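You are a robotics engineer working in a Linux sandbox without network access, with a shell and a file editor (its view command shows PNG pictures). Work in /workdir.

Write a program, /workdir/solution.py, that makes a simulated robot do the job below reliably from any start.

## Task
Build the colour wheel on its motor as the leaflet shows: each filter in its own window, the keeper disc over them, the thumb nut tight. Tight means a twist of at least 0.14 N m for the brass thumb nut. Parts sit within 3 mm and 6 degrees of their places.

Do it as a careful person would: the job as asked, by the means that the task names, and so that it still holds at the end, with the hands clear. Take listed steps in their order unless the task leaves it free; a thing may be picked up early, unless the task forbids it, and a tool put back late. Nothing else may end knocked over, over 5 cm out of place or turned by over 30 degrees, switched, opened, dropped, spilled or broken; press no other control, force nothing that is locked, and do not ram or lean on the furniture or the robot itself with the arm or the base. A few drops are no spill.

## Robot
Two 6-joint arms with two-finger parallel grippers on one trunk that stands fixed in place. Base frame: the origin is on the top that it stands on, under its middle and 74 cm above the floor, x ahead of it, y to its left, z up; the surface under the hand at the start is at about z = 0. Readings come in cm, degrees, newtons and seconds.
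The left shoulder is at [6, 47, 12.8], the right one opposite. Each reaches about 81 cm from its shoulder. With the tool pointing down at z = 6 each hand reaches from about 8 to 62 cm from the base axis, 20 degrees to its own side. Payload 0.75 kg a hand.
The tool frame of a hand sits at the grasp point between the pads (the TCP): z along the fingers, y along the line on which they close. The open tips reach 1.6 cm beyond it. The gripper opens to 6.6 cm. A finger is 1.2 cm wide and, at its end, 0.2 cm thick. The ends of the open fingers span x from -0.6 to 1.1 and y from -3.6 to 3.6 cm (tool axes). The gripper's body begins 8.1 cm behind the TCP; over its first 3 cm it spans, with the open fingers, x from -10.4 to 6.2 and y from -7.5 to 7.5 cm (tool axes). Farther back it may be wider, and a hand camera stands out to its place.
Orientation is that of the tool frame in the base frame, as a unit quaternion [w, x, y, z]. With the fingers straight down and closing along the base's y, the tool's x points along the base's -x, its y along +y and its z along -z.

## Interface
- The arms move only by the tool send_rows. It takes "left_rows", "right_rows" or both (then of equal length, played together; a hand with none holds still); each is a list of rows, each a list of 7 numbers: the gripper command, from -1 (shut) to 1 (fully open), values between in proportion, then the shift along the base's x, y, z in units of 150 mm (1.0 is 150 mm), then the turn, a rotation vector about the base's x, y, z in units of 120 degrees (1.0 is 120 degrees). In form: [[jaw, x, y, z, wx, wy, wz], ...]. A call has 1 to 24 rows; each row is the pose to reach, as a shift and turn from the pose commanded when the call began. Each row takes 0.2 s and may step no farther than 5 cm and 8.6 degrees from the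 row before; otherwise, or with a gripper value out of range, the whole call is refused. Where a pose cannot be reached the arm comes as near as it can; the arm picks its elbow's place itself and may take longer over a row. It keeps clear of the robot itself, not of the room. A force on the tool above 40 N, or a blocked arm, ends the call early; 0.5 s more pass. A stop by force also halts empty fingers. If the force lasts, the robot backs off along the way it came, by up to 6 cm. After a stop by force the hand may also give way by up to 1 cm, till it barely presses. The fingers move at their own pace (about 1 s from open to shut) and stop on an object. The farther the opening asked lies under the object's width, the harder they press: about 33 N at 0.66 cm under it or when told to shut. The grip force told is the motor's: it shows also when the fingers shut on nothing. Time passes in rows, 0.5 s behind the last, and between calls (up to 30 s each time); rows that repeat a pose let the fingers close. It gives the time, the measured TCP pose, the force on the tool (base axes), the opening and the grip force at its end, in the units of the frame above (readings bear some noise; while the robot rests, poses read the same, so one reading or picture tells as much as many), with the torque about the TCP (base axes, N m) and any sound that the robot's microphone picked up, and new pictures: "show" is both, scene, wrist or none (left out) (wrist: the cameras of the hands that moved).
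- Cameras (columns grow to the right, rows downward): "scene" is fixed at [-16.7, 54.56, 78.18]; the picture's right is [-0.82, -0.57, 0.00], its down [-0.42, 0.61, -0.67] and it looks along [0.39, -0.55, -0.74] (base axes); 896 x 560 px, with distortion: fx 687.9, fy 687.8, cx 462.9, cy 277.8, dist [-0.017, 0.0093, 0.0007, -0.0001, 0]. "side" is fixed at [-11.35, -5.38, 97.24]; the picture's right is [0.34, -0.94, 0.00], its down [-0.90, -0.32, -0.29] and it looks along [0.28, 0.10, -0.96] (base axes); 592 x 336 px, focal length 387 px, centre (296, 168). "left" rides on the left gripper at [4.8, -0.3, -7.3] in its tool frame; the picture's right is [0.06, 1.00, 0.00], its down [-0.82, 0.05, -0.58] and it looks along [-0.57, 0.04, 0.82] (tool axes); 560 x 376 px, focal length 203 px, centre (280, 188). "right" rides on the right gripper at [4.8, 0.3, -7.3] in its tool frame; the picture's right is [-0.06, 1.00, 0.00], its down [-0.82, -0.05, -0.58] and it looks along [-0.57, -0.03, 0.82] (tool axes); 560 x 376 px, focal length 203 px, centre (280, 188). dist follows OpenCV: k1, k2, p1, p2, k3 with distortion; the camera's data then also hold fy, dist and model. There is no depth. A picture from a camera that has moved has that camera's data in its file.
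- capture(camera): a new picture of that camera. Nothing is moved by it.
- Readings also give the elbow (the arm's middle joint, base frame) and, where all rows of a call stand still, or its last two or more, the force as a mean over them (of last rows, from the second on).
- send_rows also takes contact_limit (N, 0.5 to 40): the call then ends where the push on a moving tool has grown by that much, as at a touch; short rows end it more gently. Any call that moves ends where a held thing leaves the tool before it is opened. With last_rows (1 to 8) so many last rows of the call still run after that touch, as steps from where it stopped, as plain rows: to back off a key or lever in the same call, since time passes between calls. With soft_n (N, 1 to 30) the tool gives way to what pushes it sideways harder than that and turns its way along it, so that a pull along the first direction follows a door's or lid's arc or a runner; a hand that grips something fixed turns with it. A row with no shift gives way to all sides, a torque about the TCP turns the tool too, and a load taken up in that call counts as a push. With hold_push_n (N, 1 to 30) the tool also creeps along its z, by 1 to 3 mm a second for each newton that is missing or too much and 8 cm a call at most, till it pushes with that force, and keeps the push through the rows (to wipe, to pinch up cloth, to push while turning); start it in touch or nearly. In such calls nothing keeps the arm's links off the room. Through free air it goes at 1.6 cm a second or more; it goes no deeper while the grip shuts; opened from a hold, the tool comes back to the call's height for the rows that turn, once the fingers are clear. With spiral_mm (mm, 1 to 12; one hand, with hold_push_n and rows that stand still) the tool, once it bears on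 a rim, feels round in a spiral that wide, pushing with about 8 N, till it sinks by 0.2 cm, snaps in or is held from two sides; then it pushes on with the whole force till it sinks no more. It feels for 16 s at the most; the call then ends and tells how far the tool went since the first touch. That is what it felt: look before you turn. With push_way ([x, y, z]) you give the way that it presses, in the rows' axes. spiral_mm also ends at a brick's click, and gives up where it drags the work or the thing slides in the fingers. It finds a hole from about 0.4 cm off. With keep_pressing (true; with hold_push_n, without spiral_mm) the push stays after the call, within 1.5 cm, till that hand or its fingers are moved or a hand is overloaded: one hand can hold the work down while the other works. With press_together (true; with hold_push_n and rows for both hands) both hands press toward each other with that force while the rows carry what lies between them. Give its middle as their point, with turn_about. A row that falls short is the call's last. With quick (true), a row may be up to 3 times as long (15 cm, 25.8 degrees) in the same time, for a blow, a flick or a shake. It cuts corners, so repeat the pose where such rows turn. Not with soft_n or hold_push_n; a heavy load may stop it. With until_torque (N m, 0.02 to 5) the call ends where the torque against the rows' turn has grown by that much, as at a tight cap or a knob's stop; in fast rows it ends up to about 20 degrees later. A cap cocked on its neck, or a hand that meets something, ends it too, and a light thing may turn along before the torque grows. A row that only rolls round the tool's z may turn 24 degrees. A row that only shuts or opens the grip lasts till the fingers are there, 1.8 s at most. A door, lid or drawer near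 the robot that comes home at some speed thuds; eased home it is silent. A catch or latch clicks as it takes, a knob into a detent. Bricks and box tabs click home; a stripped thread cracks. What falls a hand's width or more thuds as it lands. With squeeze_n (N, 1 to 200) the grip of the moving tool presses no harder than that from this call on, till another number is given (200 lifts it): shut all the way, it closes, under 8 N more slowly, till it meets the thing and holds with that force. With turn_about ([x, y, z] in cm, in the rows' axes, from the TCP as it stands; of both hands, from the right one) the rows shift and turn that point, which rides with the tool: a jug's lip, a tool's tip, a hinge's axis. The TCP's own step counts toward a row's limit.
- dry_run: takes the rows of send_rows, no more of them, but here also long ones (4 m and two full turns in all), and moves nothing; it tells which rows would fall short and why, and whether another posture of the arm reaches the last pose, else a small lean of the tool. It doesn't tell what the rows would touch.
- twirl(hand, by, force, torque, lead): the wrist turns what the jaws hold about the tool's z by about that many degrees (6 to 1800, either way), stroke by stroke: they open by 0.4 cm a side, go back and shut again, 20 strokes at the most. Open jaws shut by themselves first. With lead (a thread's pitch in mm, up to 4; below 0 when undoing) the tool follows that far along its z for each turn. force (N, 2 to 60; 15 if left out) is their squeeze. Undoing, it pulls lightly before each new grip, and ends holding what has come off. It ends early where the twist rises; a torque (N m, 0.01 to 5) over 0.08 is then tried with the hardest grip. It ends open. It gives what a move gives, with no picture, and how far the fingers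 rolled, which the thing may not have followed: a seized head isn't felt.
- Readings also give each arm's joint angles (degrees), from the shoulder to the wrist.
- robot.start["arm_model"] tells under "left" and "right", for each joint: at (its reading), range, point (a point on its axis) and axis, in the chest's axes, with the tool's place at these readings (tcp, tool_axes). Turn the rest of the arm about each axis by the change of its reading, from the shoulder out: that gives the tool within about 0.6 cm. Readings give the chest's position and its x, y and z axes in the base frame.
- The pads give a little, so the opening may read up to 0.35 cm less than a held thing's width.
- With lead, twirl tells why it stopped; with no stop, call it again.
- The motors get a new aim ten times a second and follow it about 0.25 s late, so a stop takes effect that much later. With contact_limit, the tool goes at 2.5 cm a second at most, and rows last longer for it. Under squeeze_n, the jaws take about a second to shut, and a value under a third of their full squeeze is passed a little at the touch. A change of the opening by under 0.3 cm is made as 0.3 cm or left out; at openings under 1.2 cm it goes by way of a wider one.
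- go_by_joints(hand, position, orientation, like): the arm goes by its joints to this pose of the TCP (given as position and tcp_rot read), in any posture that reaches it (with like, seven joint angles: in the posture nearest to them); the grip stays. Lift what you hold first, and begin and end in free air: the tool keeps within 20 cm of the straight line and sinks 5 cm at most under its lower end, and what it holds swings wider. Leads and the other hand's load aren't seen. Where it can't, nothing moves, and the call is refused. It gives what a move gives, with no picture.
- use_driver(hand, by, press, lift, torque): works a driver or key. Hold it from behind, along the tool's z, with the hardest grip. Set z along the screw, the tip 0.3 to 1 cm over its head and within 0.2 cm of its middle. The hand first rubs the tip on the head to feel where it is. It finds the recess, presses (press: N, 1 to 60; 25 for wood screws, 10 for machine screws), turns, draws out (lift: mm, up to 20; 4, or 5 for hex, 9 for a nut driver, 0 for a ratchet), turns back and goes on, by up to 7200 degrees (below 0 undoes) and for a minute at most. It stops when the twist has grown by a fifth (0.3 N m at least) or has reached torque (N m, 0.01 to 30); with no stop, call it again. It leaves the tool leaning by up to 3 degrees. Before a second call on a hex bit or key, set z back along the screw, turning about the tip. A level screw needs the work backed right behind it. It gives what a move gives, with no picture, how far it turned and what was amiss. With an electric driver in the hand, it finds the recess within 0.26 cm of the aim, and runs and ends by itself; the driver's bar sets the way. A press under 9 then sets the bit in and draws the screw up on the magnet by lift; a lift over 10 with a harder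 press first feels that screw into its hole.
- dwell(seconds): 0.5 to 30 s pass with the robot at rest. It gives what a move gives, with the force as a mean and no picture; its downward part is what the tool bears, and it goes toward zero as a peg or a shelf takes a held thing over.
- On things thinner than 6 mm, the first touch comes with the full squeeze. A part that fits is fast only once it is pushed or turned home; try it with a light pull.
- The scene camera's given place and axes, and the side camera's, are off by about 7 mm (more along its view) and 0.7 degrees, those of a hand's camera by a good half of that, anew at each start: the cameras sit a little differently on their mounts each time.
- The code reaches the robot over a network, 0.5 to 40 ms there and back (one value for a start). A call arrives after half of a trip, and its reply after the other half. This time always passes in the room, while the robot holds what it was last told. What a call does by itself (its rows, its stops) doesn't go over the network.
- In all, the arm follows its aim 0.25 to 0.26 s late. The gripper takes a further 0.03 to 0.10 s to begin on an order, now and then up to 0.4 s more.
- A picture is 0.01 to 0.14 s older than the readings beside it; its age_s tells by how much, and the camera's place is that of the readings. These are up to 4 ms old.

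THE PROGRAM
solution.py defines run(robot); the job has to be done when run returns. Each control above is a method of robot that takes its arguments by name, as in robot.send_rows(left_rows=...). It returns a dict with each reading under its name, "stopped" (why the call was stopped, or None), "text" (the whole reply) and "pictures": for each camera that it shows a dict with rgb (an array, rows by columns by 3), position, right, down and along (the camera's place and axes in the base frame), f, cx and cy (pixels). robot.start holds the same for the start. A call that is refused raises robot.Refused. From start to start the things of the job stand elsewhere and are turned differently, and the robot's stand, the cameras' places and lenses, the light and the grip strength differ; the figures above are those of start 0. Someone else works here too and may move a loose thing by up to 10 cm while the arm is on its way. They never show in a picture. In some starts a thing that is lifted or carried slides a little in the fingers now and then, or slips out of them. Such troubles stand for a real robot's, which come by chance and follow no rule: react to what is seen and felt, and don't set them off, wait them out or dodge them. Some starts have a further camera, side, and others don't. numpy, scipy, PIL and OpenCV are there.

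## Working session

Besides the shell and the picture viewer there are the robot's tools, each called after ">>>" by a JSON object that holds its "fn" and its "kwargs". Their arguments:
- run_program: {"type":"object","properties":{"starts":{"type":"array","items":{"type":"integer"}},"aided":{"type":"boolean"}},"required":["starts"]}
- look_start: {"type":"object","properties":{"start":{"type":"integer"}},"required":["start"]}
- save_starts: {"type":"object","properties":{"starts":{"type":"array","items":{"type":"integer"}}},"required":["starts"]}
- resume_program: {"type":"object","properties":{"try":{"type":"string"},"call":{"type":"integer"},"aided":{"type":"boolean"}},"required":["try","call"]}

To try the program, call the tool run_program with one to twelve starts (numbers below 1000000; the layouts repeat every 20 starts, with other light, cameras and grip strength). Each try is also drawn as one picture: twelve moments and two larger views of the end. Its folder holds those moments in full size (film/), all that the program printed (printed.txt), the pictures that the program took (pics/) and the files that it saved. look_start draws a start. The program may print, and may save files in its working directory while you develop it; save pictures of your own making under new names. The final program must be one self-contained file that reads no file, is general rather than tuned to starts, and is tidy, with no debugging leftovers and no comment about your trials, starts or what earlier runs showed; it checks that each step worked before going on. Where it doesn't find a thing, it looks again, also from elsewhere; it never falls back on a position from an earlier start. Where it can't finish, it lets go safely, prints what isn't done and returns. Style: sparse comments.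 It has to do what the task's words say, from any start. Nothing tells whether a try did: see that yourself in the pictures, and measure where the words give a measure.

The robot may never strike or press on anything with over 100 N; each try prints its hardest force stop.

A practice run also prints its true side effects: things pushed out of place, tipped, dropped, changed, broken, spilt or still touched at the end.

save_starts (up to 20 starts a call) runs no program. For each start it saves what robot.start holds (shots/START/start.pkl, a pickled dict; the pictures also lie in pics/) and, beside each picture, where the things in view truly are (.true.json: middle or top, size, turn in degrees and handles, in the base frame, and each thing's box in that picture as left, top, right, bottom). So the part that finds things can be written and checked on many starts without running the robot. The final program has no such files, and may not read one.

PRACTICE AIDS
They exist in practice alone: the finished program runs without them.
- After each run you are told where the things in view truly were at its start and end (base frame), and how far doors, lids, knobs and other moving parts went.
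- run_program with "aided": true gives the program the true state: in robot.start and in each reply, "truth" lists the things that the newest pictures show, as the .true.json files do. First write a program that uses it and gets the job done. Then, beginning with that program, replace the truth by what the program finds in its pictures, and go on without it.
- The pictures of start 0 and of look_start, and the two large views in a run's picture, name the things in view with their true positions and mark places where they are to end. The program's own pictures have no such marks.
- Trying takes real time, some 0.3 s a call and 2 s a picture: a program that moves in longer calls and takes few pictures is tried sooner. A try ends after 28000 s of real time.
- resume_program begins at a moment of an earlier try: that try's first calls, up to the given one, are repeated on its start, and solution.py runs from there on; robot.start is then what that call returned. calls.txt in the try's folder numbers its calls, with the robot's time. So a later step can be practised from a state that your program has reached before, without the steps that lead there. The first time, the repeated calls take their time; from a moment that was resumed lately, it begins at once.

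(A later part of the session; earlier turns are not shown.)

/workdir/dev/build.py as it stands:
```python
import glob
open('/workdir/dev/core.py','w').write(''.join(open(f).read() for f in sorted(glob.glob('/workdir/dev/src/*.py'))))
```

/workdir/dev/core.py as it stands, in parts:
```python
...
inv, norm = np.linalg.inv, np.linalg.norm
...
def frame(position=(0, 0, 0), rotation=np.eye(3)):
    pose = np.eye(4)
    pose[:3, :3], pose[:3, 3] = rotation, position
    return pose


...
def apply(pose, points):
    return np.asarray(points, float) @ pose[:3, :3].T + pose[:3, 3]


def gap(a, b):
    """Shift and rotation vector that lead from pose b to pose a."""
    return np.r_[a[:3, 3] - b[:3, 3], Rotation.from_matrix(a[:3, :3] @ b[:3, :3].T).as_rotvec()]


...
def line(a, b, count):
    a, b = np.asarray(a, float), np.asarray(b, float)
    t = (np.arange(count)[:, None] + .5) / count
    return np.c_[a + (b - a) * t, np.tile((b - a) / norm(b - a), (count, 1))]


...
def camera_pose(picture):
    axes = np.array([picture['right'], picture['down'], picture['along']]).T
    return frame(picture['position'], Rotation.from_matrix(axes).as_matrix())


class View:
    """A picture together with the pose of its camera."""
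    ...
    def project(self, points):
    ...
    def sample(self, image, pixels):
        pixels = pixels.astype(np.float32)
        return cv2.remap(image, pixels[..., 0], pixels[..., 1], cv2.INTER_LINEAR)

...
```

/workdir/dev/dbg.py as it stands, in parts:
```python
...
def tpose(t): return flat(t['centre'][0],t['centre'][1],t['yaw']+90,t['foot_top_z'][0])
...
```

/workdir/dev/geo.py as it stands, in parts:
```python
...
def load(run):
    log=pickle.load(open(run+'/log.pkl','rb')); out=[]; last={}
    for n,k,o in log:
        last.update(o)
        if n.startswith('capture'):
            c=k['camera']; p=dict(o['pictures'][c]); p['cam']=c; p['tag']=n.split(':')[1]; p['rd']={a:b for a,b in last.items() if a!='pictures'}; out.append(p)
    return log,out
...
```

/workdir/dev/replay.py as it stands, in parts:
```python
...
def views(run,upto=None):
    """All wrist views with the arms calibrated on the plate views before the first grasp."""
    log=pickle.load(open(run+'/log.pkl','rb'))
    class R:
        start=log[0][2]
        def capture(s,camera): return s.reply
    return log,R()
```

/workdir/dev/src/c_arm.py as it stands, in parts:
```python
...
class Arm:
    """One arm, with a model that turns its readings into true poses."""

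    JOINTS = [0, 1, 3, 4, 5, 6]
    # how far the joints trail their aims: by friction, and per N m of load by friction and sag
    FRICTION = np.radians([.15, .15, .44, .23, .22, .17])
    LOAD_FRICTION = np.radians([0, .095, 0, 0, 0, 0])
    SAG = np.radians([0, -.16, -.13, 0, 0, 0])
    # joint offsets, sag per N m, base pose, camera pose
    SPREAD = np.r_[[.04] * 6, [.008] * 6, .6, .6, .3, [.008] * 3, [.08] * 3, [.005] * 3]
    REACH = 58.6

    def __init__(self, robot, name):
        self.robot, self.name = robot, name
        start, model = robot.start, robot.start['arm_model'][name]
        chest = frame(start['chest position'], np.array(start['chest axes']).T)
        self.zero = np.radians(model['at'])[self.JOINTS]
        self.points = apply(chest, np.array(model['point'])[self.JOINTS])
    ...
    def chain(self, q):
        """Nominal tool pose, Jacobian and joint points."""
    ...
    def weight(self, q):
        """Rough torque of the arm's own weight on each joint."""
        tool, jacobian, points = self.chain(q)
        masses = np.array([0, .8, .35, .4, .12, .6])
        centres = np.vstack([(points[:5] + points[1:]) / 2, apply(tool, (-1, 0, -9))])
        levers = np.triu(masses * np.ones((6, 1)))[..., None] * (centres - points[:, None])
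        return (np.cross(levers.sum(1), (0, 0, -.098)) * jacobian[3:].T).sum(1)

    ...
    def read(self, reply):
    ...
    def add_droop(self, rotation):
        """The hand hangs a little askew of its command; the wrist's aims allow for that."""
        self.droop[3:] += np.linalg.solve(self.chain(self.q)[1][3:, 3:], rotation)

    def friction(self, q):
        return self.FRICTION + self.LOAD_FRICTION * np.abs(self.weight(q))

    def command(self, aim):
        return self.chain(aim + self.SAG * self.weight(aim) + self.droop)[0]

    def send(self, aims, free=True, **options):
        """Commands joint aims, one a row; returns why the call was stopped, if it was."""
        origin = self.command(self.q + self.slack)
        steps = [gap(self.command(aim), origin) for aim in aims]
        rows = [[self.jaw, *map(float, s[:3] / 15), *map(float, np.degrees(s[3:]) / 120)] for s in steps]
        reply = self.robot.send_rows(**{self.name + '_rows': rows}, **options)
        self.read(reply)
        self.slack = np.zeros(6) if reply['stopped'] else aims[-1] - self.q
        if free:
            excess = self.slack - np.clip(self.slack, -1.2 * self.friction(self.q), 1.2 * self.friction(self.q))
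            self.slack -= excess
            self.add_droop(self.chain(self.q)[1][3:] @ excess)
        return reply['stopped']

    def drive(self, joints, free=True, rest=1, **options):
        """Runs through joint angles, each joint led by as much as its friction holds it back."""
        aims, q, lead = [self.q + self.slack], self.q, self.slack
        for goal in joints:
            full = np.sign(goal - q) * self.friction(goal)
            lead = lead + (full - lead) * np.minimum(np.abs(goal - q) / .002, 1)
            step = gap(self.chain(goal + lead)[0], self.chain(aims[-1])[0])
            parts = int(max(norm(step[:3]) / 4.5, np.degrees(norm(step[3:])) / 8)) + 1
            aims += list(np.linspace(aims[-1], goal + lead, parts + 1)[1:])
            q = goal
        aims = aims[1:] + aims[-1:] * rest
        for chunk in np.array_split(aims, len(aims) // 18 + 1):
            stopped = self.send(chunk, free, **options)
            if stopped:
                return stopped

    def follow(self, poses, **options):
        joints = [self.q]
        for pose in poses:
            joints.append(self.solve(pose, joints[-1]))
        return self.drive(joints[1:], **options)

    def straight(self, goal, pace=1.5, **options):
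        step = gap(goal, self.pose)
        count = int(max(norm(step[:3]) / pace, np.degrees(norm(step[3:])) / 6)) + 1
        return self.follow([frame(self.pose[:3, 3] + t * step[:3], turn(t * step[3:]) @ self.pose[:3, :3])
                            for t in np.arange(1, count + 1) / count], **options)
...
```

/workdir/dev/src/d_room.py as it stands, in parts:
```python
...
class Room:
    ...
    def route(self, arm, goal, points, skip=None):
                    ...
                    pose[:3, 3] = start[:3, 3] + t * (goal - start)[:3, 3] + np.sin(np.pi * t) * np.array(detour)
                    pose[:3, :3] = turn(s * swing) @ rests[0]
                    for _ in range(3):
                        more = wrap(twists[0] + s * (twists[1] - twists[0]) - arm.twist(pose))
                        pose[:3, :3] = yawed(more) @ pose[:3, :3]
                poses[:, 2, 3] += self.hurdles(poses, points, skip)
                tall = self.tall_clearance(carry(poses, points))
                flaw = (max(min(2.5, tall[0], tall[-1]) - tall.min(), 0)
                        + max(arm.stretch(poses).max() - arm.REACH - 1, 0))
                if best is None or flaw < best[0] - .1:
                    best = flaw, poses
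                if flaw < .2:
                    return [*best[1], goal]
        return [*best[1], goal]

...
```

>>> {"fn": "run_program", "kwargs": {"starts": [20,21,22,23,24,25,26,28,29,30], "aided": true}}

```text
start 20: the program ran to its end; ended at 112 s after 70 calls; force stops 0; side effects: none; picture: runs/013_start20/film.png
truly, at the start (base frame, cm): filter wheel middle [18.6, 29.0, 1.0], turned 142.0 degrees; red filter middle [39.6, -5.9, 0.9], turned -25.0 degrees; green filter middle [24.0, -9.0, 0.9], turned -131.0 degrees; blue filter middle [38.3, 8.9, 0.9], turned -57.0 degrees; yellow filter middle [28.3, -26.6, 0.9], turned -161.0 degrees; purple filter middle [10.7, -9.9, 0.9], turned 168.0 degrees; orange filter middle [37.3, 1.9, 0.9], turned -56.0 degrees; teal filter middle [28.7, -16.5, 0.9], turned 21.0 degrees; pink filter middle [15.7, -18.7, 0.9], turned 103.0 degrees; keeper disc middle [37.2, 26.3, 0.7], turned -12.0 degrees; brass thumb nut middle [36.1, -24.3, 0.8], turned 69.0 degrees; motor plate middle [21.0, 5.0, 4.7], turned -90.0 degrees; colour wheel leaflet middle [55.8, -3.8, 13.3], turned -88.0 degrees
truly, at the end (base frame, cm): filter wheel middle [18.6, 29.0, 1.0], turned 142.0 degrees; red filter middle [39.6, -5.9, 0.9], turned -25.0 degrees; green filter middle [24.0, -9.0, 0.9], turned -131.0 degrees; blue filter middle [38.3, 8.9, 0.9], turned -57.0 degrees; yellow filter middle [28.3, -26.6, 0.9], turned -161.0 degrees; purple filter middle [10.7, -9.9, 0.9], turned 168.0 degrees; orange filter middle [37.3, 1.9, 0.9], turned -56.0 degrees; teal filter middle [28.7, -16.5, 0.9], turned 21.0 degrees; pink filter middle [15.7, -18.7, 0.9], turned 103.0 degrees; keeper disc middle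 [37.2, 26.3, 0.7], turned -12.0 degrees; brass thumb nut middle [36.1, -24.3, 0.8], turned 69.0 degrees; motor plate middle [21.0, 5.0, 4.7], turned -90.0 degrees
left 9 [-0.37 -1.17  0.68  0.7   0.89 -0.14] [ 0.38 -0.12  0.33]
right 9 [-0.41  0.6  -0.    0.22  1.89 -0.83] [ 0.56 -0.05  0.31]

start 21: the program crashed; ended at 2 s after 2 calls; force stops 0; side effects: none; picture: runs/013_start21/film.png
truly, at the start (base frame, cm): filter wheel middle [22.5, 18.1, 1.0], turned -71.0 degrees; red filter middle [43.1, 0.5, 0.9], turned -5.0 degrees; green filter middle [37.3, -22.6, 0.9], turned 149.0 degrees; blue filter middle [45.4, -13.2, 0.9], turned 54.0 degrees; yellow filter middle [48.6, -7.1, 0.9], turned -103.0 degrees; purple filter middle [30.4, -23.9, 0.9], turned -11.0 degrees; orange filter middle [15.5, -19.7, 0.9], turned 91.0 degrees; teal filter middle [25.6, -32.9, 0.9], turned -178.0 degrees; pink filter middle [6.4, -23.9, 0.9], turned -180.0 degrees; keeper disc middle [40.8, 20.6, 0.7], turned 27.0 degrees; brass thumb nut middle [27.0, -17.7, 0.8], turned -133.0 degrees; motor plate middle [31.0, -5.0, 4.7], turned -90.0 degrees; colour wheel leaflet middle [66.7, -10.1, 13.3], turned -80.0 degrees
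truly, at the end (base frame, cm): filter wheel middle [22.5, 18.1, 1.0], turned -71.0 degrees; red filter middle [43.1, 0.5, 0.9], turned -5.0 degrees; green filter middle [37.3, -22.6, 0.9], turned 149.0 degrees; blue filter middle [45.4, -13.2, 0.9], turned 54.0 degrees; yellow filter middle [48.6, -7.1, 0.9], turned -103.0 degrees; purple filter middle [30.4, -23.9, 0.9], turned -11.0 degrees; orange filter middle [15.5, -19.7, 0.9], turned 91.0 degrees; teal filter middle [25.6, -32.9, 0.9], turned -178.0 degrees; pink filter middle [6.4, -23.9, 0.9], turned -180.0 degrees; keeper disc middle [40.8, 20.6, 0.7], turned 27.0 degrees; brass thumb nut middle [27.0, -17.7, 0.8], turned -133.0 degrees; motor plate middle [31.0, -5.0, 4.7], turned -90.0 degrees; colour wheel leaflet middle [66.7, -10.1, 13.3], turned -80.0 degrees
left 0 [0. 0. 0. 0. 0. 0.] [0. 0. 0.]
right 0 [0. 0. 0. 0. 0. 0.] [0. 0. 0.]
Traceback (most recent call last):
  File "solution.py", line 8, in run
    for a in j.arms: j.room.plate=tpose(T['motor plate']) if 'motor plate' in T else flat(25,0); j.park(a)
                                                                                                 ~~~~~~^^^
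  File "/workdir/dev/core.py", line 694, in park
    self.move(arm, frame((*arm.shoulder[:2] + (19, -6 * side), 20), tool_axes(-15 * side, 0)))
    ~~~~~~~~~^^^^^^^^^^^^^^^^^^^^^^^^^^^^^^^^^^^^^^^^^^^^^^^^^^^^^^^^^^^^^^^^^^^^^^^^^^^^^^^^^
  File "/workdir/dev/core.py", line 688, in move
    stopped = arm.follow(self.room.route(arm, goal, points, skip))
  File "/workdir/dev/core.py", line 524, in follow
    return self.drive(joints[1:], **options)
           ~~~~~~~~~~^^^^^^^^^^^^^^^^^^^^^^^
  File "/workdir/dev/core.py", line 516, in drive
    stopped = self.send(chunk, free, **options)
  File "/workdir/dev/core.py", line 495, in send
    reply = self.robot.send_rows(**{self.name + '_rows': rows}, **options)
  File "/workdir/dev/dbg.py", line 10, in g
    o=f(**k); s.log.append((n,k,o))
Refused: row 1 steps farther than a row can; nothing moved

start 22: the program ran to its end; ended at 108 s after 68 calls; force stops 0; side effects: none; picture: runs/013_start22/film.png
truly, at the start (base frame, cm): filter wheel middle [29.1, 28.2, 1.0], turned -38.0 degrees; red filter middle [3.5, -28.0, 0.9], turned 25.0 degrees; green filter middle [1.6, -19.2, 0.9], turned 120.0 degrees; blue filter middle [47.1, -33.9, 0.9], turned 71.0 degrees; yellow filter middle [36.8, -17.1, 0.9], turned -85.0 degrees; purple filter middle [29.4, -12.5, 0.9], turned 111.0 degrees; orange filter middle [30.7, -26.0, 0.9], turned 17.0 degrees; teal filter middle [44.1, -18.6, 0.9], turned -65.0 degrees; pink filter middle [19.1, -15.1, 0.9], turned -177.0 degrees; keeper disc middle [42.6, 9.2, 0.7], turned 35.0 degrees; brass thumb nut middle [22.2, -22.5, 0.8], turned -69.0 degrees; motor plate middle [26.0, 0.0, 4.7], turned -90.0 degrees; colour wheel leaflet middle [62.9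, -9.9, 13.3], turned -94.0 degrees
truly, at the end (base frame, cm): filter wheel middle [29.1, 28.2, 1.0], turned -38.0 degrees; red filter middle [3.5, -28.0, 0.9], turned 25.0 degrees; green filter middle [1.6, -19.2, 0.9], turned 120.0 degrees; blue filter middle [47.1, -33.9, 0.9], turned 71.0 degrees; yellow filter middle [36.8, -17.1, 0.9], turned -85.0 degrees; purple filter middle [29.4, -12.5, 0.9], turned 111.0 degrees; orange filter middle [30.7, -26.0, 0.9], turned 17.0 degrees; teal filter middle [44.1, -18.6, 0.9], turned -65.0 degrees; pink filter middle [19.1, -15.1, 0.9], turned -177.0 degrees; keeper disc middle [42.6, 9.2, 0.7], turned 35.0 degrees; brass thumb nut middle [22.2, -22.5, 0.8], turned -69.0 degrees; motor plate middle [26.0, 0.0, 4.7], turned -90.0 degrees
left 9 [-0.28  0.36 -0.15  0.69 -1.71  0.98] [-0.73  0.17  0.12]
right 9 [-0.14 -0.35  0.13  1.08  3.67 -2.4 ] [ 1.14 -0.13  0.04]

start 23: the program crashed; ended at 5 s after 4 calls; force stops 0; side effects: none; picture: runs/013_start23/film.png
truly, at the start (base frame, cm): filter wheel middle [3.0, 28.3, 1.0], turned -81.0 degrees; red filter middle [16.4, -26.7, 0.9], turned -36.0 degrees; green filter middle [25.6, -12.4, 0.9], turned 171.0 degrees; blue filter middle [31.5, -10.8, 0.9], turned 160.0 degrees; yellow filter middle [27.4, -23.1, 0.9], turned 24.0 degrees; purple filter middle [12.0, -18.1, 0.9], turned -27.0 degrees; orange filter middle [21.5, -20.1, 0.9], turned 124.0 degrees; teal filter middle [29.1, 10.3, 0.9], turned 157.0 degrees; pink filter middle [39.6, -32.3, 0.9], turned -130.0 degrees; keeper disc middle [25.2, 22.1, 0.7], turned 98.0 degrees; brass thumb nut middle [16.1, -32.3, 0.8], turned 119.0 degrees
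truly, at the end (base frame, cm): filter wheel middle [3.0, 28.3, 1.0], turned -81.0 degrees; red filter middle [16.4, -26.7, 0.9], turned -36.0 degrees; green filter middle [25.6, -12.4, 0.9], turned 171.0 degrees; blue filter middle [31.5, -10.8, 0.9], turned 160.0 degrees; yellow filter middle [27.4, -23.1, 0.9], turned 24.0 degrees; purple filter middle [12.0, -18.1, 0.9], turned -27.0 degrees; orange filter middle [21.5, -20.1, 0.9], turned 124.0 degrees; teal filter middle [29.1, 10.3, 0.9], turned 157.0 degrees; pink filter middle [39.6, -32.3, 0.9], turned -130.0 degrees; keeper disc middle [25.2, 22.1, 0.7], turned 98.0 degrees; brass thumb nut middle [16.1, -32.3, 0.8], turned 119.0 degrees
left 0 [0. 0. 0. 0. 0. 0.] [0. 0. 0.]
right 0 [0. 0. 0. 0. 0. 0.] [0. 0. 0.]
Traceback (most recent call last):
  File "solution.py", line 11, in run
    j.room.plate=tpose(T['motor plate'])
                       ~^^^^^^^^^^^^^^^
KeyError: 'motor plate'

start 24: the program ran to its end; ended at 115 s after 71 calls; force stops 0; side effects: none; picture: runs/013_start24/film.png
truly, at the start (base frame, cm): filter wheel middle [23.3, 26.3, 1.0], turned -82.0 degrees; red filter middle [42.9, -13.1, 0.9], turned 91.0 degrees; green filter middle [20.8, -21.9, 0.9], turned -135.0 degrees; blue filter middle [26.5, -9.4, 0.9], turned 9.0 degrees; yellow filter middle [3.6, -11.3, 0.9], turned -176.0 degrees; purple filter middle [31.5, -10.1, 0.9], turned 0.0 degrees; orange filter middle [30.9, -24.6, 0.9], turned -68.0 degrees; teal filter middle [4.6, -27.3, 0.9], turned 158.0 degrees; pink filter middle [28.2, -16.9, 0.9], turned 127.0 degrees; keeper disc middle [39.7, 12.6, 0.7], turned 133.0 degrees; brass thumb nut middle [47.1, -18.0, 0.8], turned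 17.0 degrees; motor plate middle [21.0, 5.0, 4.7], turned -90.0 degrees; colour wheel leaflet middle [58.2, 9.0, 13.3], turned -90.0 degrees
truly, at the end (base frame, cm): filter wheel middle [23.3, 26.3, 1.0], turned -82.0 degrees; red filter middle [42.9, -13.1, 0.9], turned 91.0 degrees; green filter middle [20.8, -21.9, 0.9], turned -135.0 degrees; blue filter middle [26.5, -9.4, 0.9], turned 9.0 degrees; yellow filter middle [3.6, -11.3, 0.9], turned -176.0 degrees; purple filter middle [31.5, -10.1, 0.9], turned 0.0 degrees; orange filter middle [30.9, -24.6, 0.9], turned -68.0 degrees; teal filter middle [4.6, -27.3, 0.9], turned 158.0 degrees; pink filter middle [28.2, -16.9, 0.9], turned 127.0 degrees; keeper disc middle [39.7, 12.6, 0.7], turned 133.0 degrees; brass thumb nut middle [47.1, -18.0, 0.8], turned 17.0 degrees; motor plate middle [21.0, 5.0, 4.7], turned -90.0 degrees
left 9 [ 0.18 -0.96  0.41 -0.66  2.54 -1.56] [ 0.8  -0.27  0.25]
right 9 [ 0.42  0.2  -0.18 -1.45 -0.39  0.12] [-0.37 -0.04  0.13]

start 25: the program ran to its end; ended at 112 s after 70 calls; force stops 0; side effects: none; picture: runs/013_start25/film.png
truly, at the start (base frame, cm): filter wheel middle [27.8, 32.4, 1.0], turned 140.0 degrees; red filter middle [15.2, -33.6, 0.9], turned -45.0 degrees; green filter middle [23.4, -20.1, 0.9], turned 11.0 degrees; blue filter middle [31.3, -15.0, 0.9], turned 135.0 degrees; yellow filter middle [1.0, -21.6, 0.9], turned -121.0 degrees; purple filter middle [12.3, -22.9, 0.9], turned 101.0 degrees; orange filter middle [33.9, 17.8, 0.9], turned -126.0 degrees; teal filter middle [23.7, -15.0, 0.9], turned -87.0 degrees; pink filter middle [28.6, -25.2, 0.9], turned -173.0 degrees; keeper disc middle [36.8, 6.5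, 0.7], turned 73.0 degrees; brass thumb nut middle [38.9, -18.8, 0.8], turned 6.0 degrees; colour wheel leaflet middle [54.0, 12.3, 13.3], turned -90.0 degrees; motor plate middle [21.0, 5.0, 4.7], turned -90.0 degrees
truly, at the end (base frame, cm): filter wheel middle [27.8, 32.4, 1.0], turned 140.0 degrees; red filter middle [15.2, -33.6, 0.9], turned -45.0 degrees; green filter middle [23.4, -20.1, 0.9], turned 11.0 degrees; blue filter middle [31.3, -15.0, 0.9], turned 135.0 degrees; yellow filter middle [1.0, -21.6, 0.9], turned -121.0 degrees; purple filter middle [12.3, -22.9, 0.9], turned 101.0 degrees; orange filter middle [33.9, 17.8, 0.9], turned -126.0 degrees; teal filter middle [23.7, -15.0, 0.9], turned -87.0 degrees; pink filter middle [28.6, -25.2, 0.9], turned -173.0 degrees; keeper disc middle [36.8, 6.5, 0.7], turned 73.0 degrees; brass thumb nut middle [38.9, -18.8, 0.8], turned 6.0 degrees; motor plate middle [21.0, 5.0, 4.7], turned -90.0 degrees
left 9 [-0.36 -0.47  0.3   0.51  1.16 -0.29] [ 0.28 -0.11  0.13]
right 9 [-0.12 -0.76  0.92 -0.23  0.43  0.28] [0.19 0.07 0.23]

start 26: the program ran to its end; ended at 109 s after 67 calls; force stops 0; side effects: none; picture: runs/013_start26/film.png
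truly, at the start (base frame, cm): filter wheel middle [26.8, 27.8, 1.0], turned -98.0 degrees; red filter middle [31.8, -15.8, 0.9], turned -162.0 degrees; green filter middle [52.3, -28.5, 0.9], turned -153.0 degrees; blue filter middle [44.4, -16.2, 0.9], turned -9.0 degrees; yellow filter middle [21.9, -7.3, 0.9], turned 33.0 degrees; purple filter middle [15.5, -25.6, 0.9], turned 121.0 degrees; orange filter middle [49.3, 8.8, 0.9], turned 154.0 degrees; teal filter middle [28.3, -8.1, 0.9], turned 34.0 degrees; pink filter middle [25.9, -23.7, 0.9], turned -100.0 degrees; keeper disc middle [47.2, -7.3, 0.7], turned -7.0 degrees; brass thumb nut middle [7.3, -13.3, 0.8], turned 103.0 degrees; motor plate middle [31.0, 5.0, 4.7], turned -90.0 degrees; colour wheel leaflet middle [65.9, 5.3, 13.3], turned -88.0 degrees
truly, at the end (base frame, cm): filter wheel middle [26.8, 27.8, 1.0], turned -98.0 degrees; red filter middle [31.8, -15.8, 0.9], turned -162.0 degrees; green filter middle [52.3, -28.5, 0.9], turned -153.0 degrees; blue filter middle [44.4, -16.2, 0.9], turned -9.0 degrees; yellow filter middle [21.9, -7.3, 0.9], turned 33.0 degrees; purple filter middle [15.5, -25.6, 0.9], turned 121.0 degrees; orange filter middle [49.3, 8.8, 0.9], turned 154.0 degrees; teal filter middle [28.3, -8.1, 0.9], turned 34.0 degrees; pink filter middle [25.9, -23.7, 0.9], turned -100.0 degrees; keeper disc middle [47.2, -7.3, 0.7], turned -7.0 degrees; brass thumb nut middle [7.3, -13.3, 0.8], turned 103.0 degrees; motor plate middle [31.0, 5.0, 4.7], turned -90.0 degrees
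left 9 [-0.78  0.27  0.25  2.88 -0.5  -0.36] [-0.02  0.28  0.23]
right 9 [ 0.07 -1.25  0.77 -0.14  2.45 -0.26] [ 0.95 -0.01  0.03]

start 28: the program ran to its end; ended at 110 s after 68 calls; force stops 0; side effects: none; picture: runs/013_start28/film.png
truly, at the start (base frame, cm): filter wheel middle [21.0, 34.1, 1.0], turned 13.0 degrees; red filter middle [25.9, -30.8, 0.9], turned 90.0 degrees; green filter middle [3.9, -9.1, 0.9], turned 128.0 degrees; blue filter middle [44.5, -4.6, 0.9], turned -82.0 degrees; yellow filter middle [15.3, -15.4, 0.9], turned -92.0 degrees; purple filter middle [41.5, -23.0, 0.9], turned -178.0 degrees; orange filter middle [43.4, 3.0, 0.9], turned -115.0 degrees; teal filter middle [29.7, -24.1, 0.9], turned 89.0 degrees; pink filter middle [20.2, -11.7, 0.9], turned 176.0 degrees; keeper disc middle [43.9, 14.9, 0.7], turned -24.0 degrees; brass thumb nut middle [25.7, -18.9, 0.8], turned -122.0 degrees; motor plate middle [26.0, 5.0, 4.7], turned -90.0 degrees; colour wheel leaflet middle [63.5, 6.8, 13.3], turned -86.0 degrees
truly, at the end (base frame, cm): filter wheel middle [21.0, 34.1, 1.0], turned 13.0 degrees; red filter middle [25.9, -30.8, 0.9], turned 90.0 degrees; green filter middle [3.9, -9.1, 0.9], turned 128.0 degrees; blue filter middle [44.5, -4.6, 0.9], turned -82.0 degrees; yellow filter middle [15.3, -15.4, 0.9], turned -92.0 degrees; purple filter middle [41.5, -23.0, 0.9], turned -178.0 degrees; orange filter middle [43.4, 3.0, 0.9], turned -115.0 degrees; teal filter middle [29.7, -24.1, 0.9], turned 89.0 degrees; pink filter middle [20.2, -11.7, 0.9], turned 176.0 degrees; keeper disc middle [43.9, 14.9, 0.7], turned -24.0 degrees; brass thumb nut middle [25.7, -18.9, 0.8], turned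 -122.0 degrees; motor plate middle [26.0, 5.0, 4.7], turned -90.0 degrees
left 9 [-1.66  0.35 -0.4   6.12 -0.66 -1.23] [-0.44  0.79  0.13]
right 9 [-0.93  0.65 -0.31  2.76 -0.6   0.03] [-0.41 -0.39  0.17]

start 29: the program ran to its end; ended at 109 s after 67 calls; force stops 0; side effects: none; picture: runs/013_start29/film.png
truly, at the start (base frame, cm): filter wheel middle [22.2, 36.2, 1.0], turned -176.0 degrees; red filter middle [16.5, -30.5, 0.9], turned -109.0 degrees; green filter middle [46.4, -5.5, 0.9], turned -14.0 degrees; blue filter middle [35.2, -24.0, 0.9], turned 154.0 degrees; yellow filter middle [26.2, 17.4, 0.9], turned -14.0 degrees; purple filter middle [13.9, -3.7, 0.9], turned -14.0 degrees; orange filter middle [47.2, 11.1, 0.9], turned 6.0 degrees; teal filter middle [47.5, -14.9, 0.9], turned 105.0 degrees; pink filter middle [34.7, -13.8, 0.9], turned -67.0 degrees; keeper disc middle [39.8, 28.3, 0.7], turned 18.0 degrees; brass thumb nut middle [29.8, -21.8, 0.8], turned 66.0 degrees; motor plate middle [31.0, 5.0, 4.7], turned -90.0 degrees; colour wheel leaflet middle [66.6, 2.8, 13.3], turned -82.0 degrees
truly, at the end (base frame, cm): filter wheel middle [22.2, 36.2, 1.0], turned -176.0 degrees; red filter middle [16.5, -30.5, 0.9], turned -109.0 degrees; green filter middle [46.4, -5.5, 0.9], turned -14.0 degrees; blue filter middle [35.2, -24.0, 0.9], turned 154.0 degrees; yellow filter middle [26.2, 17.4, 0.9], turned -14.0 degrees; purple filter middle [13.9, -3.7, 0.9], turned -14.0 degrees; orange filter middle [47.2, 11.1, 0.9], turned 6.0 degrees; teal filter middle [47.5, -14.9, 0.9], turned 105.0 degrees; pink filter middle [34.7, -13.8, 0.9], turned -67.0 degrees; keeper disc middle [39.8, 28.3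, 0.7], turned 18.0 degrees; brass thumb nut middle [29.8, -21.8, 0.8], turned 66.0 degrees; motor plate middle [31.0, 5.0, 4.7], turned -90.0 degrees
left 9 [ 0.75  0.64  0.46 -2.51  0.12 -1.27] [-0.01 -0.12  0.32]
right 9 [ 0.58 -1.22  0.57 -0.82  0.1   0.99] [ 0.42 -0.02  0.09]

start 30: the program ran to its end; ended at 108 s after 67 calls; force stops 0; side effects: none; picture: runs/013_start30/film.png
truly, at the start (base frame, cm): filter wheel middle [21.8, 25.8, 1.0], turned -59.0 degrees; red filter middle [39.0, -20.4, 0.9], turned 29.0 degrees; green filter middle [31.4, -12.6, 0.9], turned -112.0 degrees; blue filter middle [26.8, -22.8, 0.9], turned 70.0 degrees; yellow filter middle [12.6, -14.9, 0.9], turned -157.0 degrees; purple filter middle [42.4, -6.0, 0.9], turned -10.0 degrees; orange filter middle [51.9, -24.4, 0.9], turned 102.0 degrees; teal filter middle [44.7, -31.1, 0.9], turned 53.0 degrees; pink filter middle [50.4, -16.3, 0.9], turned 150.0 degrees; keeper disc middle [44.6, 19.3, 0.7], turned 149.0 degrees; brass thumb nut middle [40.8, 6.1, 0.8], turned -24.0 degrees; motor plate middle [26.0, 0.0, 4.7], turned -90.0 degrees; colour wheel leaflet middle [65.3, -2.4, 13.3], turned -90.0 degrees
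truly, at the end (base frame, cm): filter wheel middle [21.8, 25.8, 1.0], turned -59.0 degrees; red filter middle [39.0, -20.4, 0.9], turned 29.0 degrees; green filter middle [31.4, -12.6, 0.9], turned -112.0 degrees; blue filter middle [26.8, -22.8, 0.9], turned 70.0 degrees; yellow filter middle [12.6, -14.9, 0.9], turned -157.0 degrees; purple filter middle [42.4, -6.0, 0.9], turned -10.0 degrees; orange filter middle [51.9, -24.4, 0.9], turned 102.0 degrees; teal filter middle [44.7, -31.1, 0.9], turned 53.0 degrees; pink filter middle [50.4, -16.3, 0.9], turned 150.0 degrees; keeper disc middle [44.6, 19.3, 0.7], turned 149.0 degrees; brass thumb nut middle [40.8, 6.1, 0.8], turned -24.0 degrees; motor plate middle [26.0, 0.0, 4.7], turned -90.0 degrees
left 9 [ 0.69 -1.54 -0.51 -2.77  2.15 -2.45] [ 0.39 -0.45  0.09]
right 9 [ 1.19 -1.39  0.31 -3.12  0.4   3.43] [ 0.35  0.3  -0.02]
```

```bash
cd /workdir; python - <<'E'
p='dev/src/c_arm.py'; s=open(p).read()
old=s[s.index("    def send(self"):s.index("    def follow(")]
s=s.replace(old,'''    def send(self, aims, free=True, **options):
        """Commands the joint aims in turn; returns why the arm was stopped, if it was."""
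        aims = list(aims)
        while aims:
            aim, rows = self.q + self.slack, []
            origin = pose = self.command(aim)
            while aims and len(rows) < 20:
                step = gap(self.command(aims[0]), pose)
                parts = np.ceil(max(norm(step[:3]) / 4.2, np.degrees(norm(step[3:])) / 7.6))
                aim = aim + (aims[0] - aim) / parts if parts > 1 else aims.pop(0)
                pose = self.command(aim)
                step = gap(pose, origin)
                rows.append([self.jaw, *map(float, step[:3] / 15), *map(float, np.degrees(step[3:]) / 120)])
            reply = self.robot.send_rows(**{self.name + '_rows': rows}, **options)
            self.read(reply)
            if reply['stopped']:
                self.resume()
                return reply['stopped']
            self.slack = aim - self.q
            if free:
                limit = 1.2 * self.friction(self.q)
                excess = self.slack - np.clip(self.slack, -limit, limit)
                self.slack -= excess
                self.add_droop(self.chain(self.q)[1][3:] @ excess)

    def resume(self):
        """After a stop the commanded pose is the measured one."""
        self.slack = -self.SAG * self.weight(self.q) - self.droop

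    def drive(self, joints, free=True, rest=1, **options):
        """Runs through joint angles, each joint led by as much as its friction holds it back."""
        aims, q, lead = [], self.q, self.slack
        for goal in joints:
            full = np.sign(goal - q) * self.friction(goal)
            lead = lead + (full - lead) * np.minimum(np.abs(goal - q) / .002, 1)
            aims.append(goal + lead)
            q = goal
        return self.send(aims + aims[-1:] * rest, free, **options)

''')
s=s.replace(".6, .6, .3, [.008] * 3","1., 1., .3, [.008] * 3")
open(p,'w').write(s)
E
python dev/build.py; python - <<'E'
import sys; sys.path.insert(0,'/workdir/dev')
from dbg import *
for s in range(20):
    st=pickle.load(open(f'/workdir/shots/{s}/start.pkl','rb'))
    print(s,st['left_position'],st['left_joint angles'],st['right_position'],st['right_joint angles'][3])
E
```

```text
0 [34.87, 5.09, 21.57] [55.4, 35.5, 0.0, 39.4, 0.0, 106.1, 55.1] [33.23, -25.26, 21.84] 93.7
1 [28.79, -0.31, 21.57] [64.2, 43.7, 0.0, 24.4, 0.1, 112.9, 64.0] [31.71, -27.27, 32.66] 74.8
2 [35.17, 2.78, 21.36] [56.6, 49.8, 0.0, 13.0, 0.0, 118.5, 56.3] [31.65, -32.74, 31.28] 84.9
3 [39.55, 46.95, 24.0] [0.2, -3.9, 0.0, 92.3, -0.1, 92.5, 0.1] [31.69, -48.38, 24.57] 106.0
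4 [28.78, -0.79, 21.6] [64.5, 48.5, 0.0, 15.1, 0.0, 117.4, 64.2] [32.71, -26.03, 27.64] 83.8
5 [34.67, 6.26, 24.01] [54.9, 34.2, 0.0, 37.0, 0.0, 109.8, 54.6] [29.32, -19.73, 29.43] 75.1
6 [33.97, 8.96, 21.6] [53.6, 24.4, 0.0, 58.0, 0.1, 98.6, 53.3] [29.17, -19.94, 27.28] 81.0
7 [28.85, 0.52, 21.61] [63.8, 39.5, 0.0, 32.2, 0.0, 109.3, 63.6] [33.01, -32.74, 28.27] 89.6
8 [34.07, 8.99, 21.66] [53.5, 24.5, 0.0, 57.9, 0.1, 98.6, 53.3] [37.55, -18.12, 21.73] 73.3
9 [31.83, 15.14, 21.76] [50.9, 10.5, 0.0, 78.5, 0.1, 91.8, 50.7] [33.43, -11.16, 25.91] 55.0
10 [34.43, 7.33, 21.65] [54.3, 28.7, 0.0, 51.1, 0.1, 101.2, 53.9] [31.14, -16.56, 28.67] 67.1
11 [34.4, 7.56, 21.64] [54.3, 28.1, 0.0, 51.9, 0.0, 100.9, 53.9] [34.59, -23.37, 21.85] 88.6
12 [34.96, 4.46, 21.6] [55.8, 37.8, 0.0, 35.4, 0.0, 107.9, 55.4] [36.08, -20.83, 21.75] 81.7
13 [34.71, 6.27, 21.65] [54.8, 31.8, 0.0, 45.8, 0.1, 103.4, 54.5] [29.91, -18.86, 27.65] 76.6
14 [28.46, 4.56, 27.04] [62.1, 31.6, 0.0, 35.2, 0.0, 114.2, 61.8] [31.01, -28.03, 29.02] 86.2
15 [33.11, 11.96, 21.68] [52.2, 17.6, 0.0, 68.5, 0.1, 95.0, 51.9] [31.22, -16.43, 24.21] 77.4
16 [37.3, 18.63, 21.74] [42.2, 13.1, 0.0, 74.9, 0.0, 92.9, 41.9] [33.3, -11.64, 21.72] 67.5
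17 [39.56, 47.11, 24.03] [-0.1, -3.9, 0.0, 92.2, -0.1, 92.6, -0.2] [34.4, -40.5, 24.57] 100.1
18 [39.58, 47.06, 23.56] [-0.1, -4.0, 0.0, 93.2, 0.1, 91.6, -0.2] [30.92, -42.76, 24.2] 107.5
19 [33.07, 12.13, 21.72] [52.2, 17.2, 0.0, 69.0, 0.0, 94.7, 51.9] [31.55, -15.73, 21.77] 80.4
```

```bash
cd /workdir; sed -i 's/+ max(arm.stretch(poses).max() - arm.REACH - 1, 0))/+ max(arm.stretch(poses).max() - max(arm.REACH + 1, arm.stretch(start)), 0))/' dev/src/d_room.py; python dev/build.py
cat >> dev/dbg.py <<'E'
def load_views(run):
    fixed,V,T,err=pickle.load(open(run+'/views.pkl','rb'))
    for v in V: v.soft=cv2.GaussianBlur(16*np.sqrt(v.rgb.astype(np.float32)+4),(0,0),.7)
    return [View(p,camera_pose(p)) for p in fixed],V,T
def leaf_truth(T): return tpose(T['colour wheel leaflet'])@frame((-9.65,0,0))
E
cat > dev/t14.py <<'E'
import sys,json,glob; sys.path.insert(0,'dev')
from dbg import *
ims=[]
for run in sorted(glob.glob('runs/013_start*')):
    F,V,T=load_views(run)
    if not V: continue
    L=leaf_truth(T); sc=12
    v_,u_=np.mgrid[33:-3:-1/sc,23:-23:-1/sc]; P=np.dstack([v_*np.sin(np.radians(27)),u_,v_*np.cos(np.radians(27))]); P=apply(L,P)
    acc=0;W=1e-9
    for v in V+F:
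        uv=v.project(P); d=norm(P-v.pose[:3,3],axis=2); w=cv2.erode(v.sample(v.free,uv),np.ones((5,5)))*(v.focal[0]/d/5)**8*(1 if v in V else 1e-3)
        acc=acc+v.sample(v.rgb,uv)*w[...,None]; W=W+w[...,None]
    im=np.ascontiguousarray((acc/W).astype(np.uint8)[:,:,::-1]); cv2.rectangle(im,(2*sc,int(3.3*sc)),(44*sc,33*sc),(0,0,255)); ims.append(im)
ims+=[ims[0]*0]*(9-len(ims))
cv2.imwrite('dev/a.png',np.vstack([np.hstack(ims[i:i+3]) for i in (0,3,6)]))
E
python dev/t14.py
```

```text
(no output)
```

View /workdir/dev/a.png

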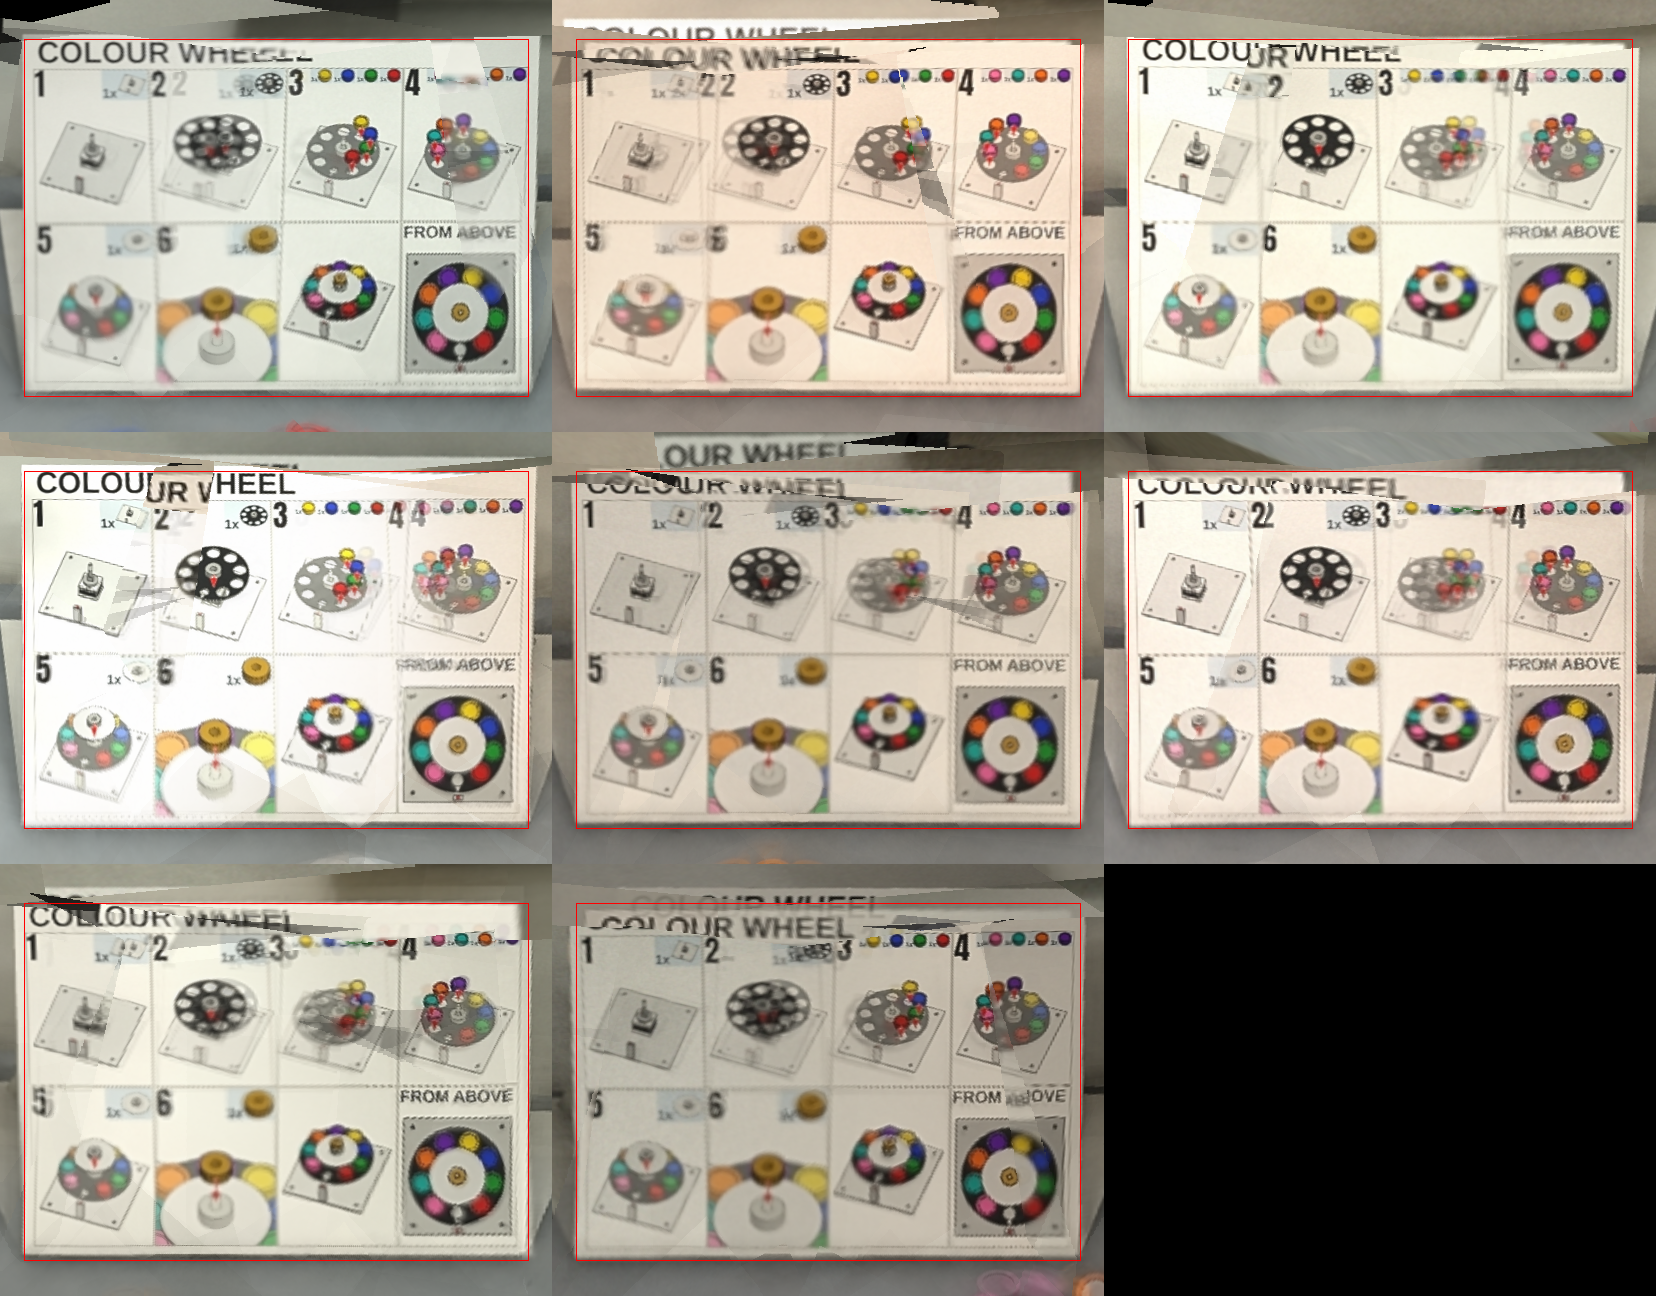

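```bash
cd /workdir; cat > dev/t15.py <<'E'
import sys,json,glob; sys.path.insert(0,'dev')
from dbg import *
from scipy.optimize import minimize
D=[load_views(f'runs/013_start{s}') for s in (20,25,24)]
def stack(V,L,x0,a,sc,top=20):
    v_,u_=np.mgrid[top:1:-1/sc,20:-20:-1/sc]; P=apply(L,np.dstack([x0+v_*np.sin(np.radians(a)),u_,v_*np.cos(np.radians(a))])); I=[];W=[]
    for v in V:
        uv=v.project(P); w=np.float32(v.sample(v.free,uv))
        if w.mean()>.1: I.append(v.sample(v.soft,uv)); W.append(w[...,None])
    return np.array(I),np.array(W)
def cost(x):
    c=0
    for F,V,T in D:
        I,W=stack(V,leaf_truth(T),*x,3); I=np.array([i-cv2.GaussianBlur(i,(0,0),4) for i in I]); m=(I*W).sum(0)/(W.sum(0)+1e-6); c+=(np.minimum(np.abs(I-m),30)*W).sum()/W.sum()
    return c
r=minimize(cost,[0,27],method='Nelder-Mead',options=dict(xatol=.03,fatol=.01,initial_simplex=[[0,27],[.6,27],[0,30]])); print(r.x,r.fun,cost([0,27]))
F,V,T=D[0]; I,W=stack(V,leaf_truth(T),*r.x,30,top=16); m=(((I*W).sum(0)/(W.sum(0)+1e-6)/16)**2).clip(0,255).astype(np.uint8)[:,:,::-1].copy()
for u in range(-20,21,2): cv2.putText(m,str(u),(int((20-u)*30),12),0,.4,(0,0,255)); cv2.line(m,(int((20-u)*30),0),(int((20-u)*30),500),(255,128,0))
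for v in range(2,16,2): cv2.putText(m,str(v),(0,int((16-v)*30)),0,.4,(0,0,255)); cv2.line(m,(0,int((16-v)*30)),(1200,int((16-v)*30)),(255,128,0))
cv2.imwrite('dev/a.png',m)
E
python dev/t15.py
```

```text
[-0.48 30.18] 50.738887786865234 60.288425
```

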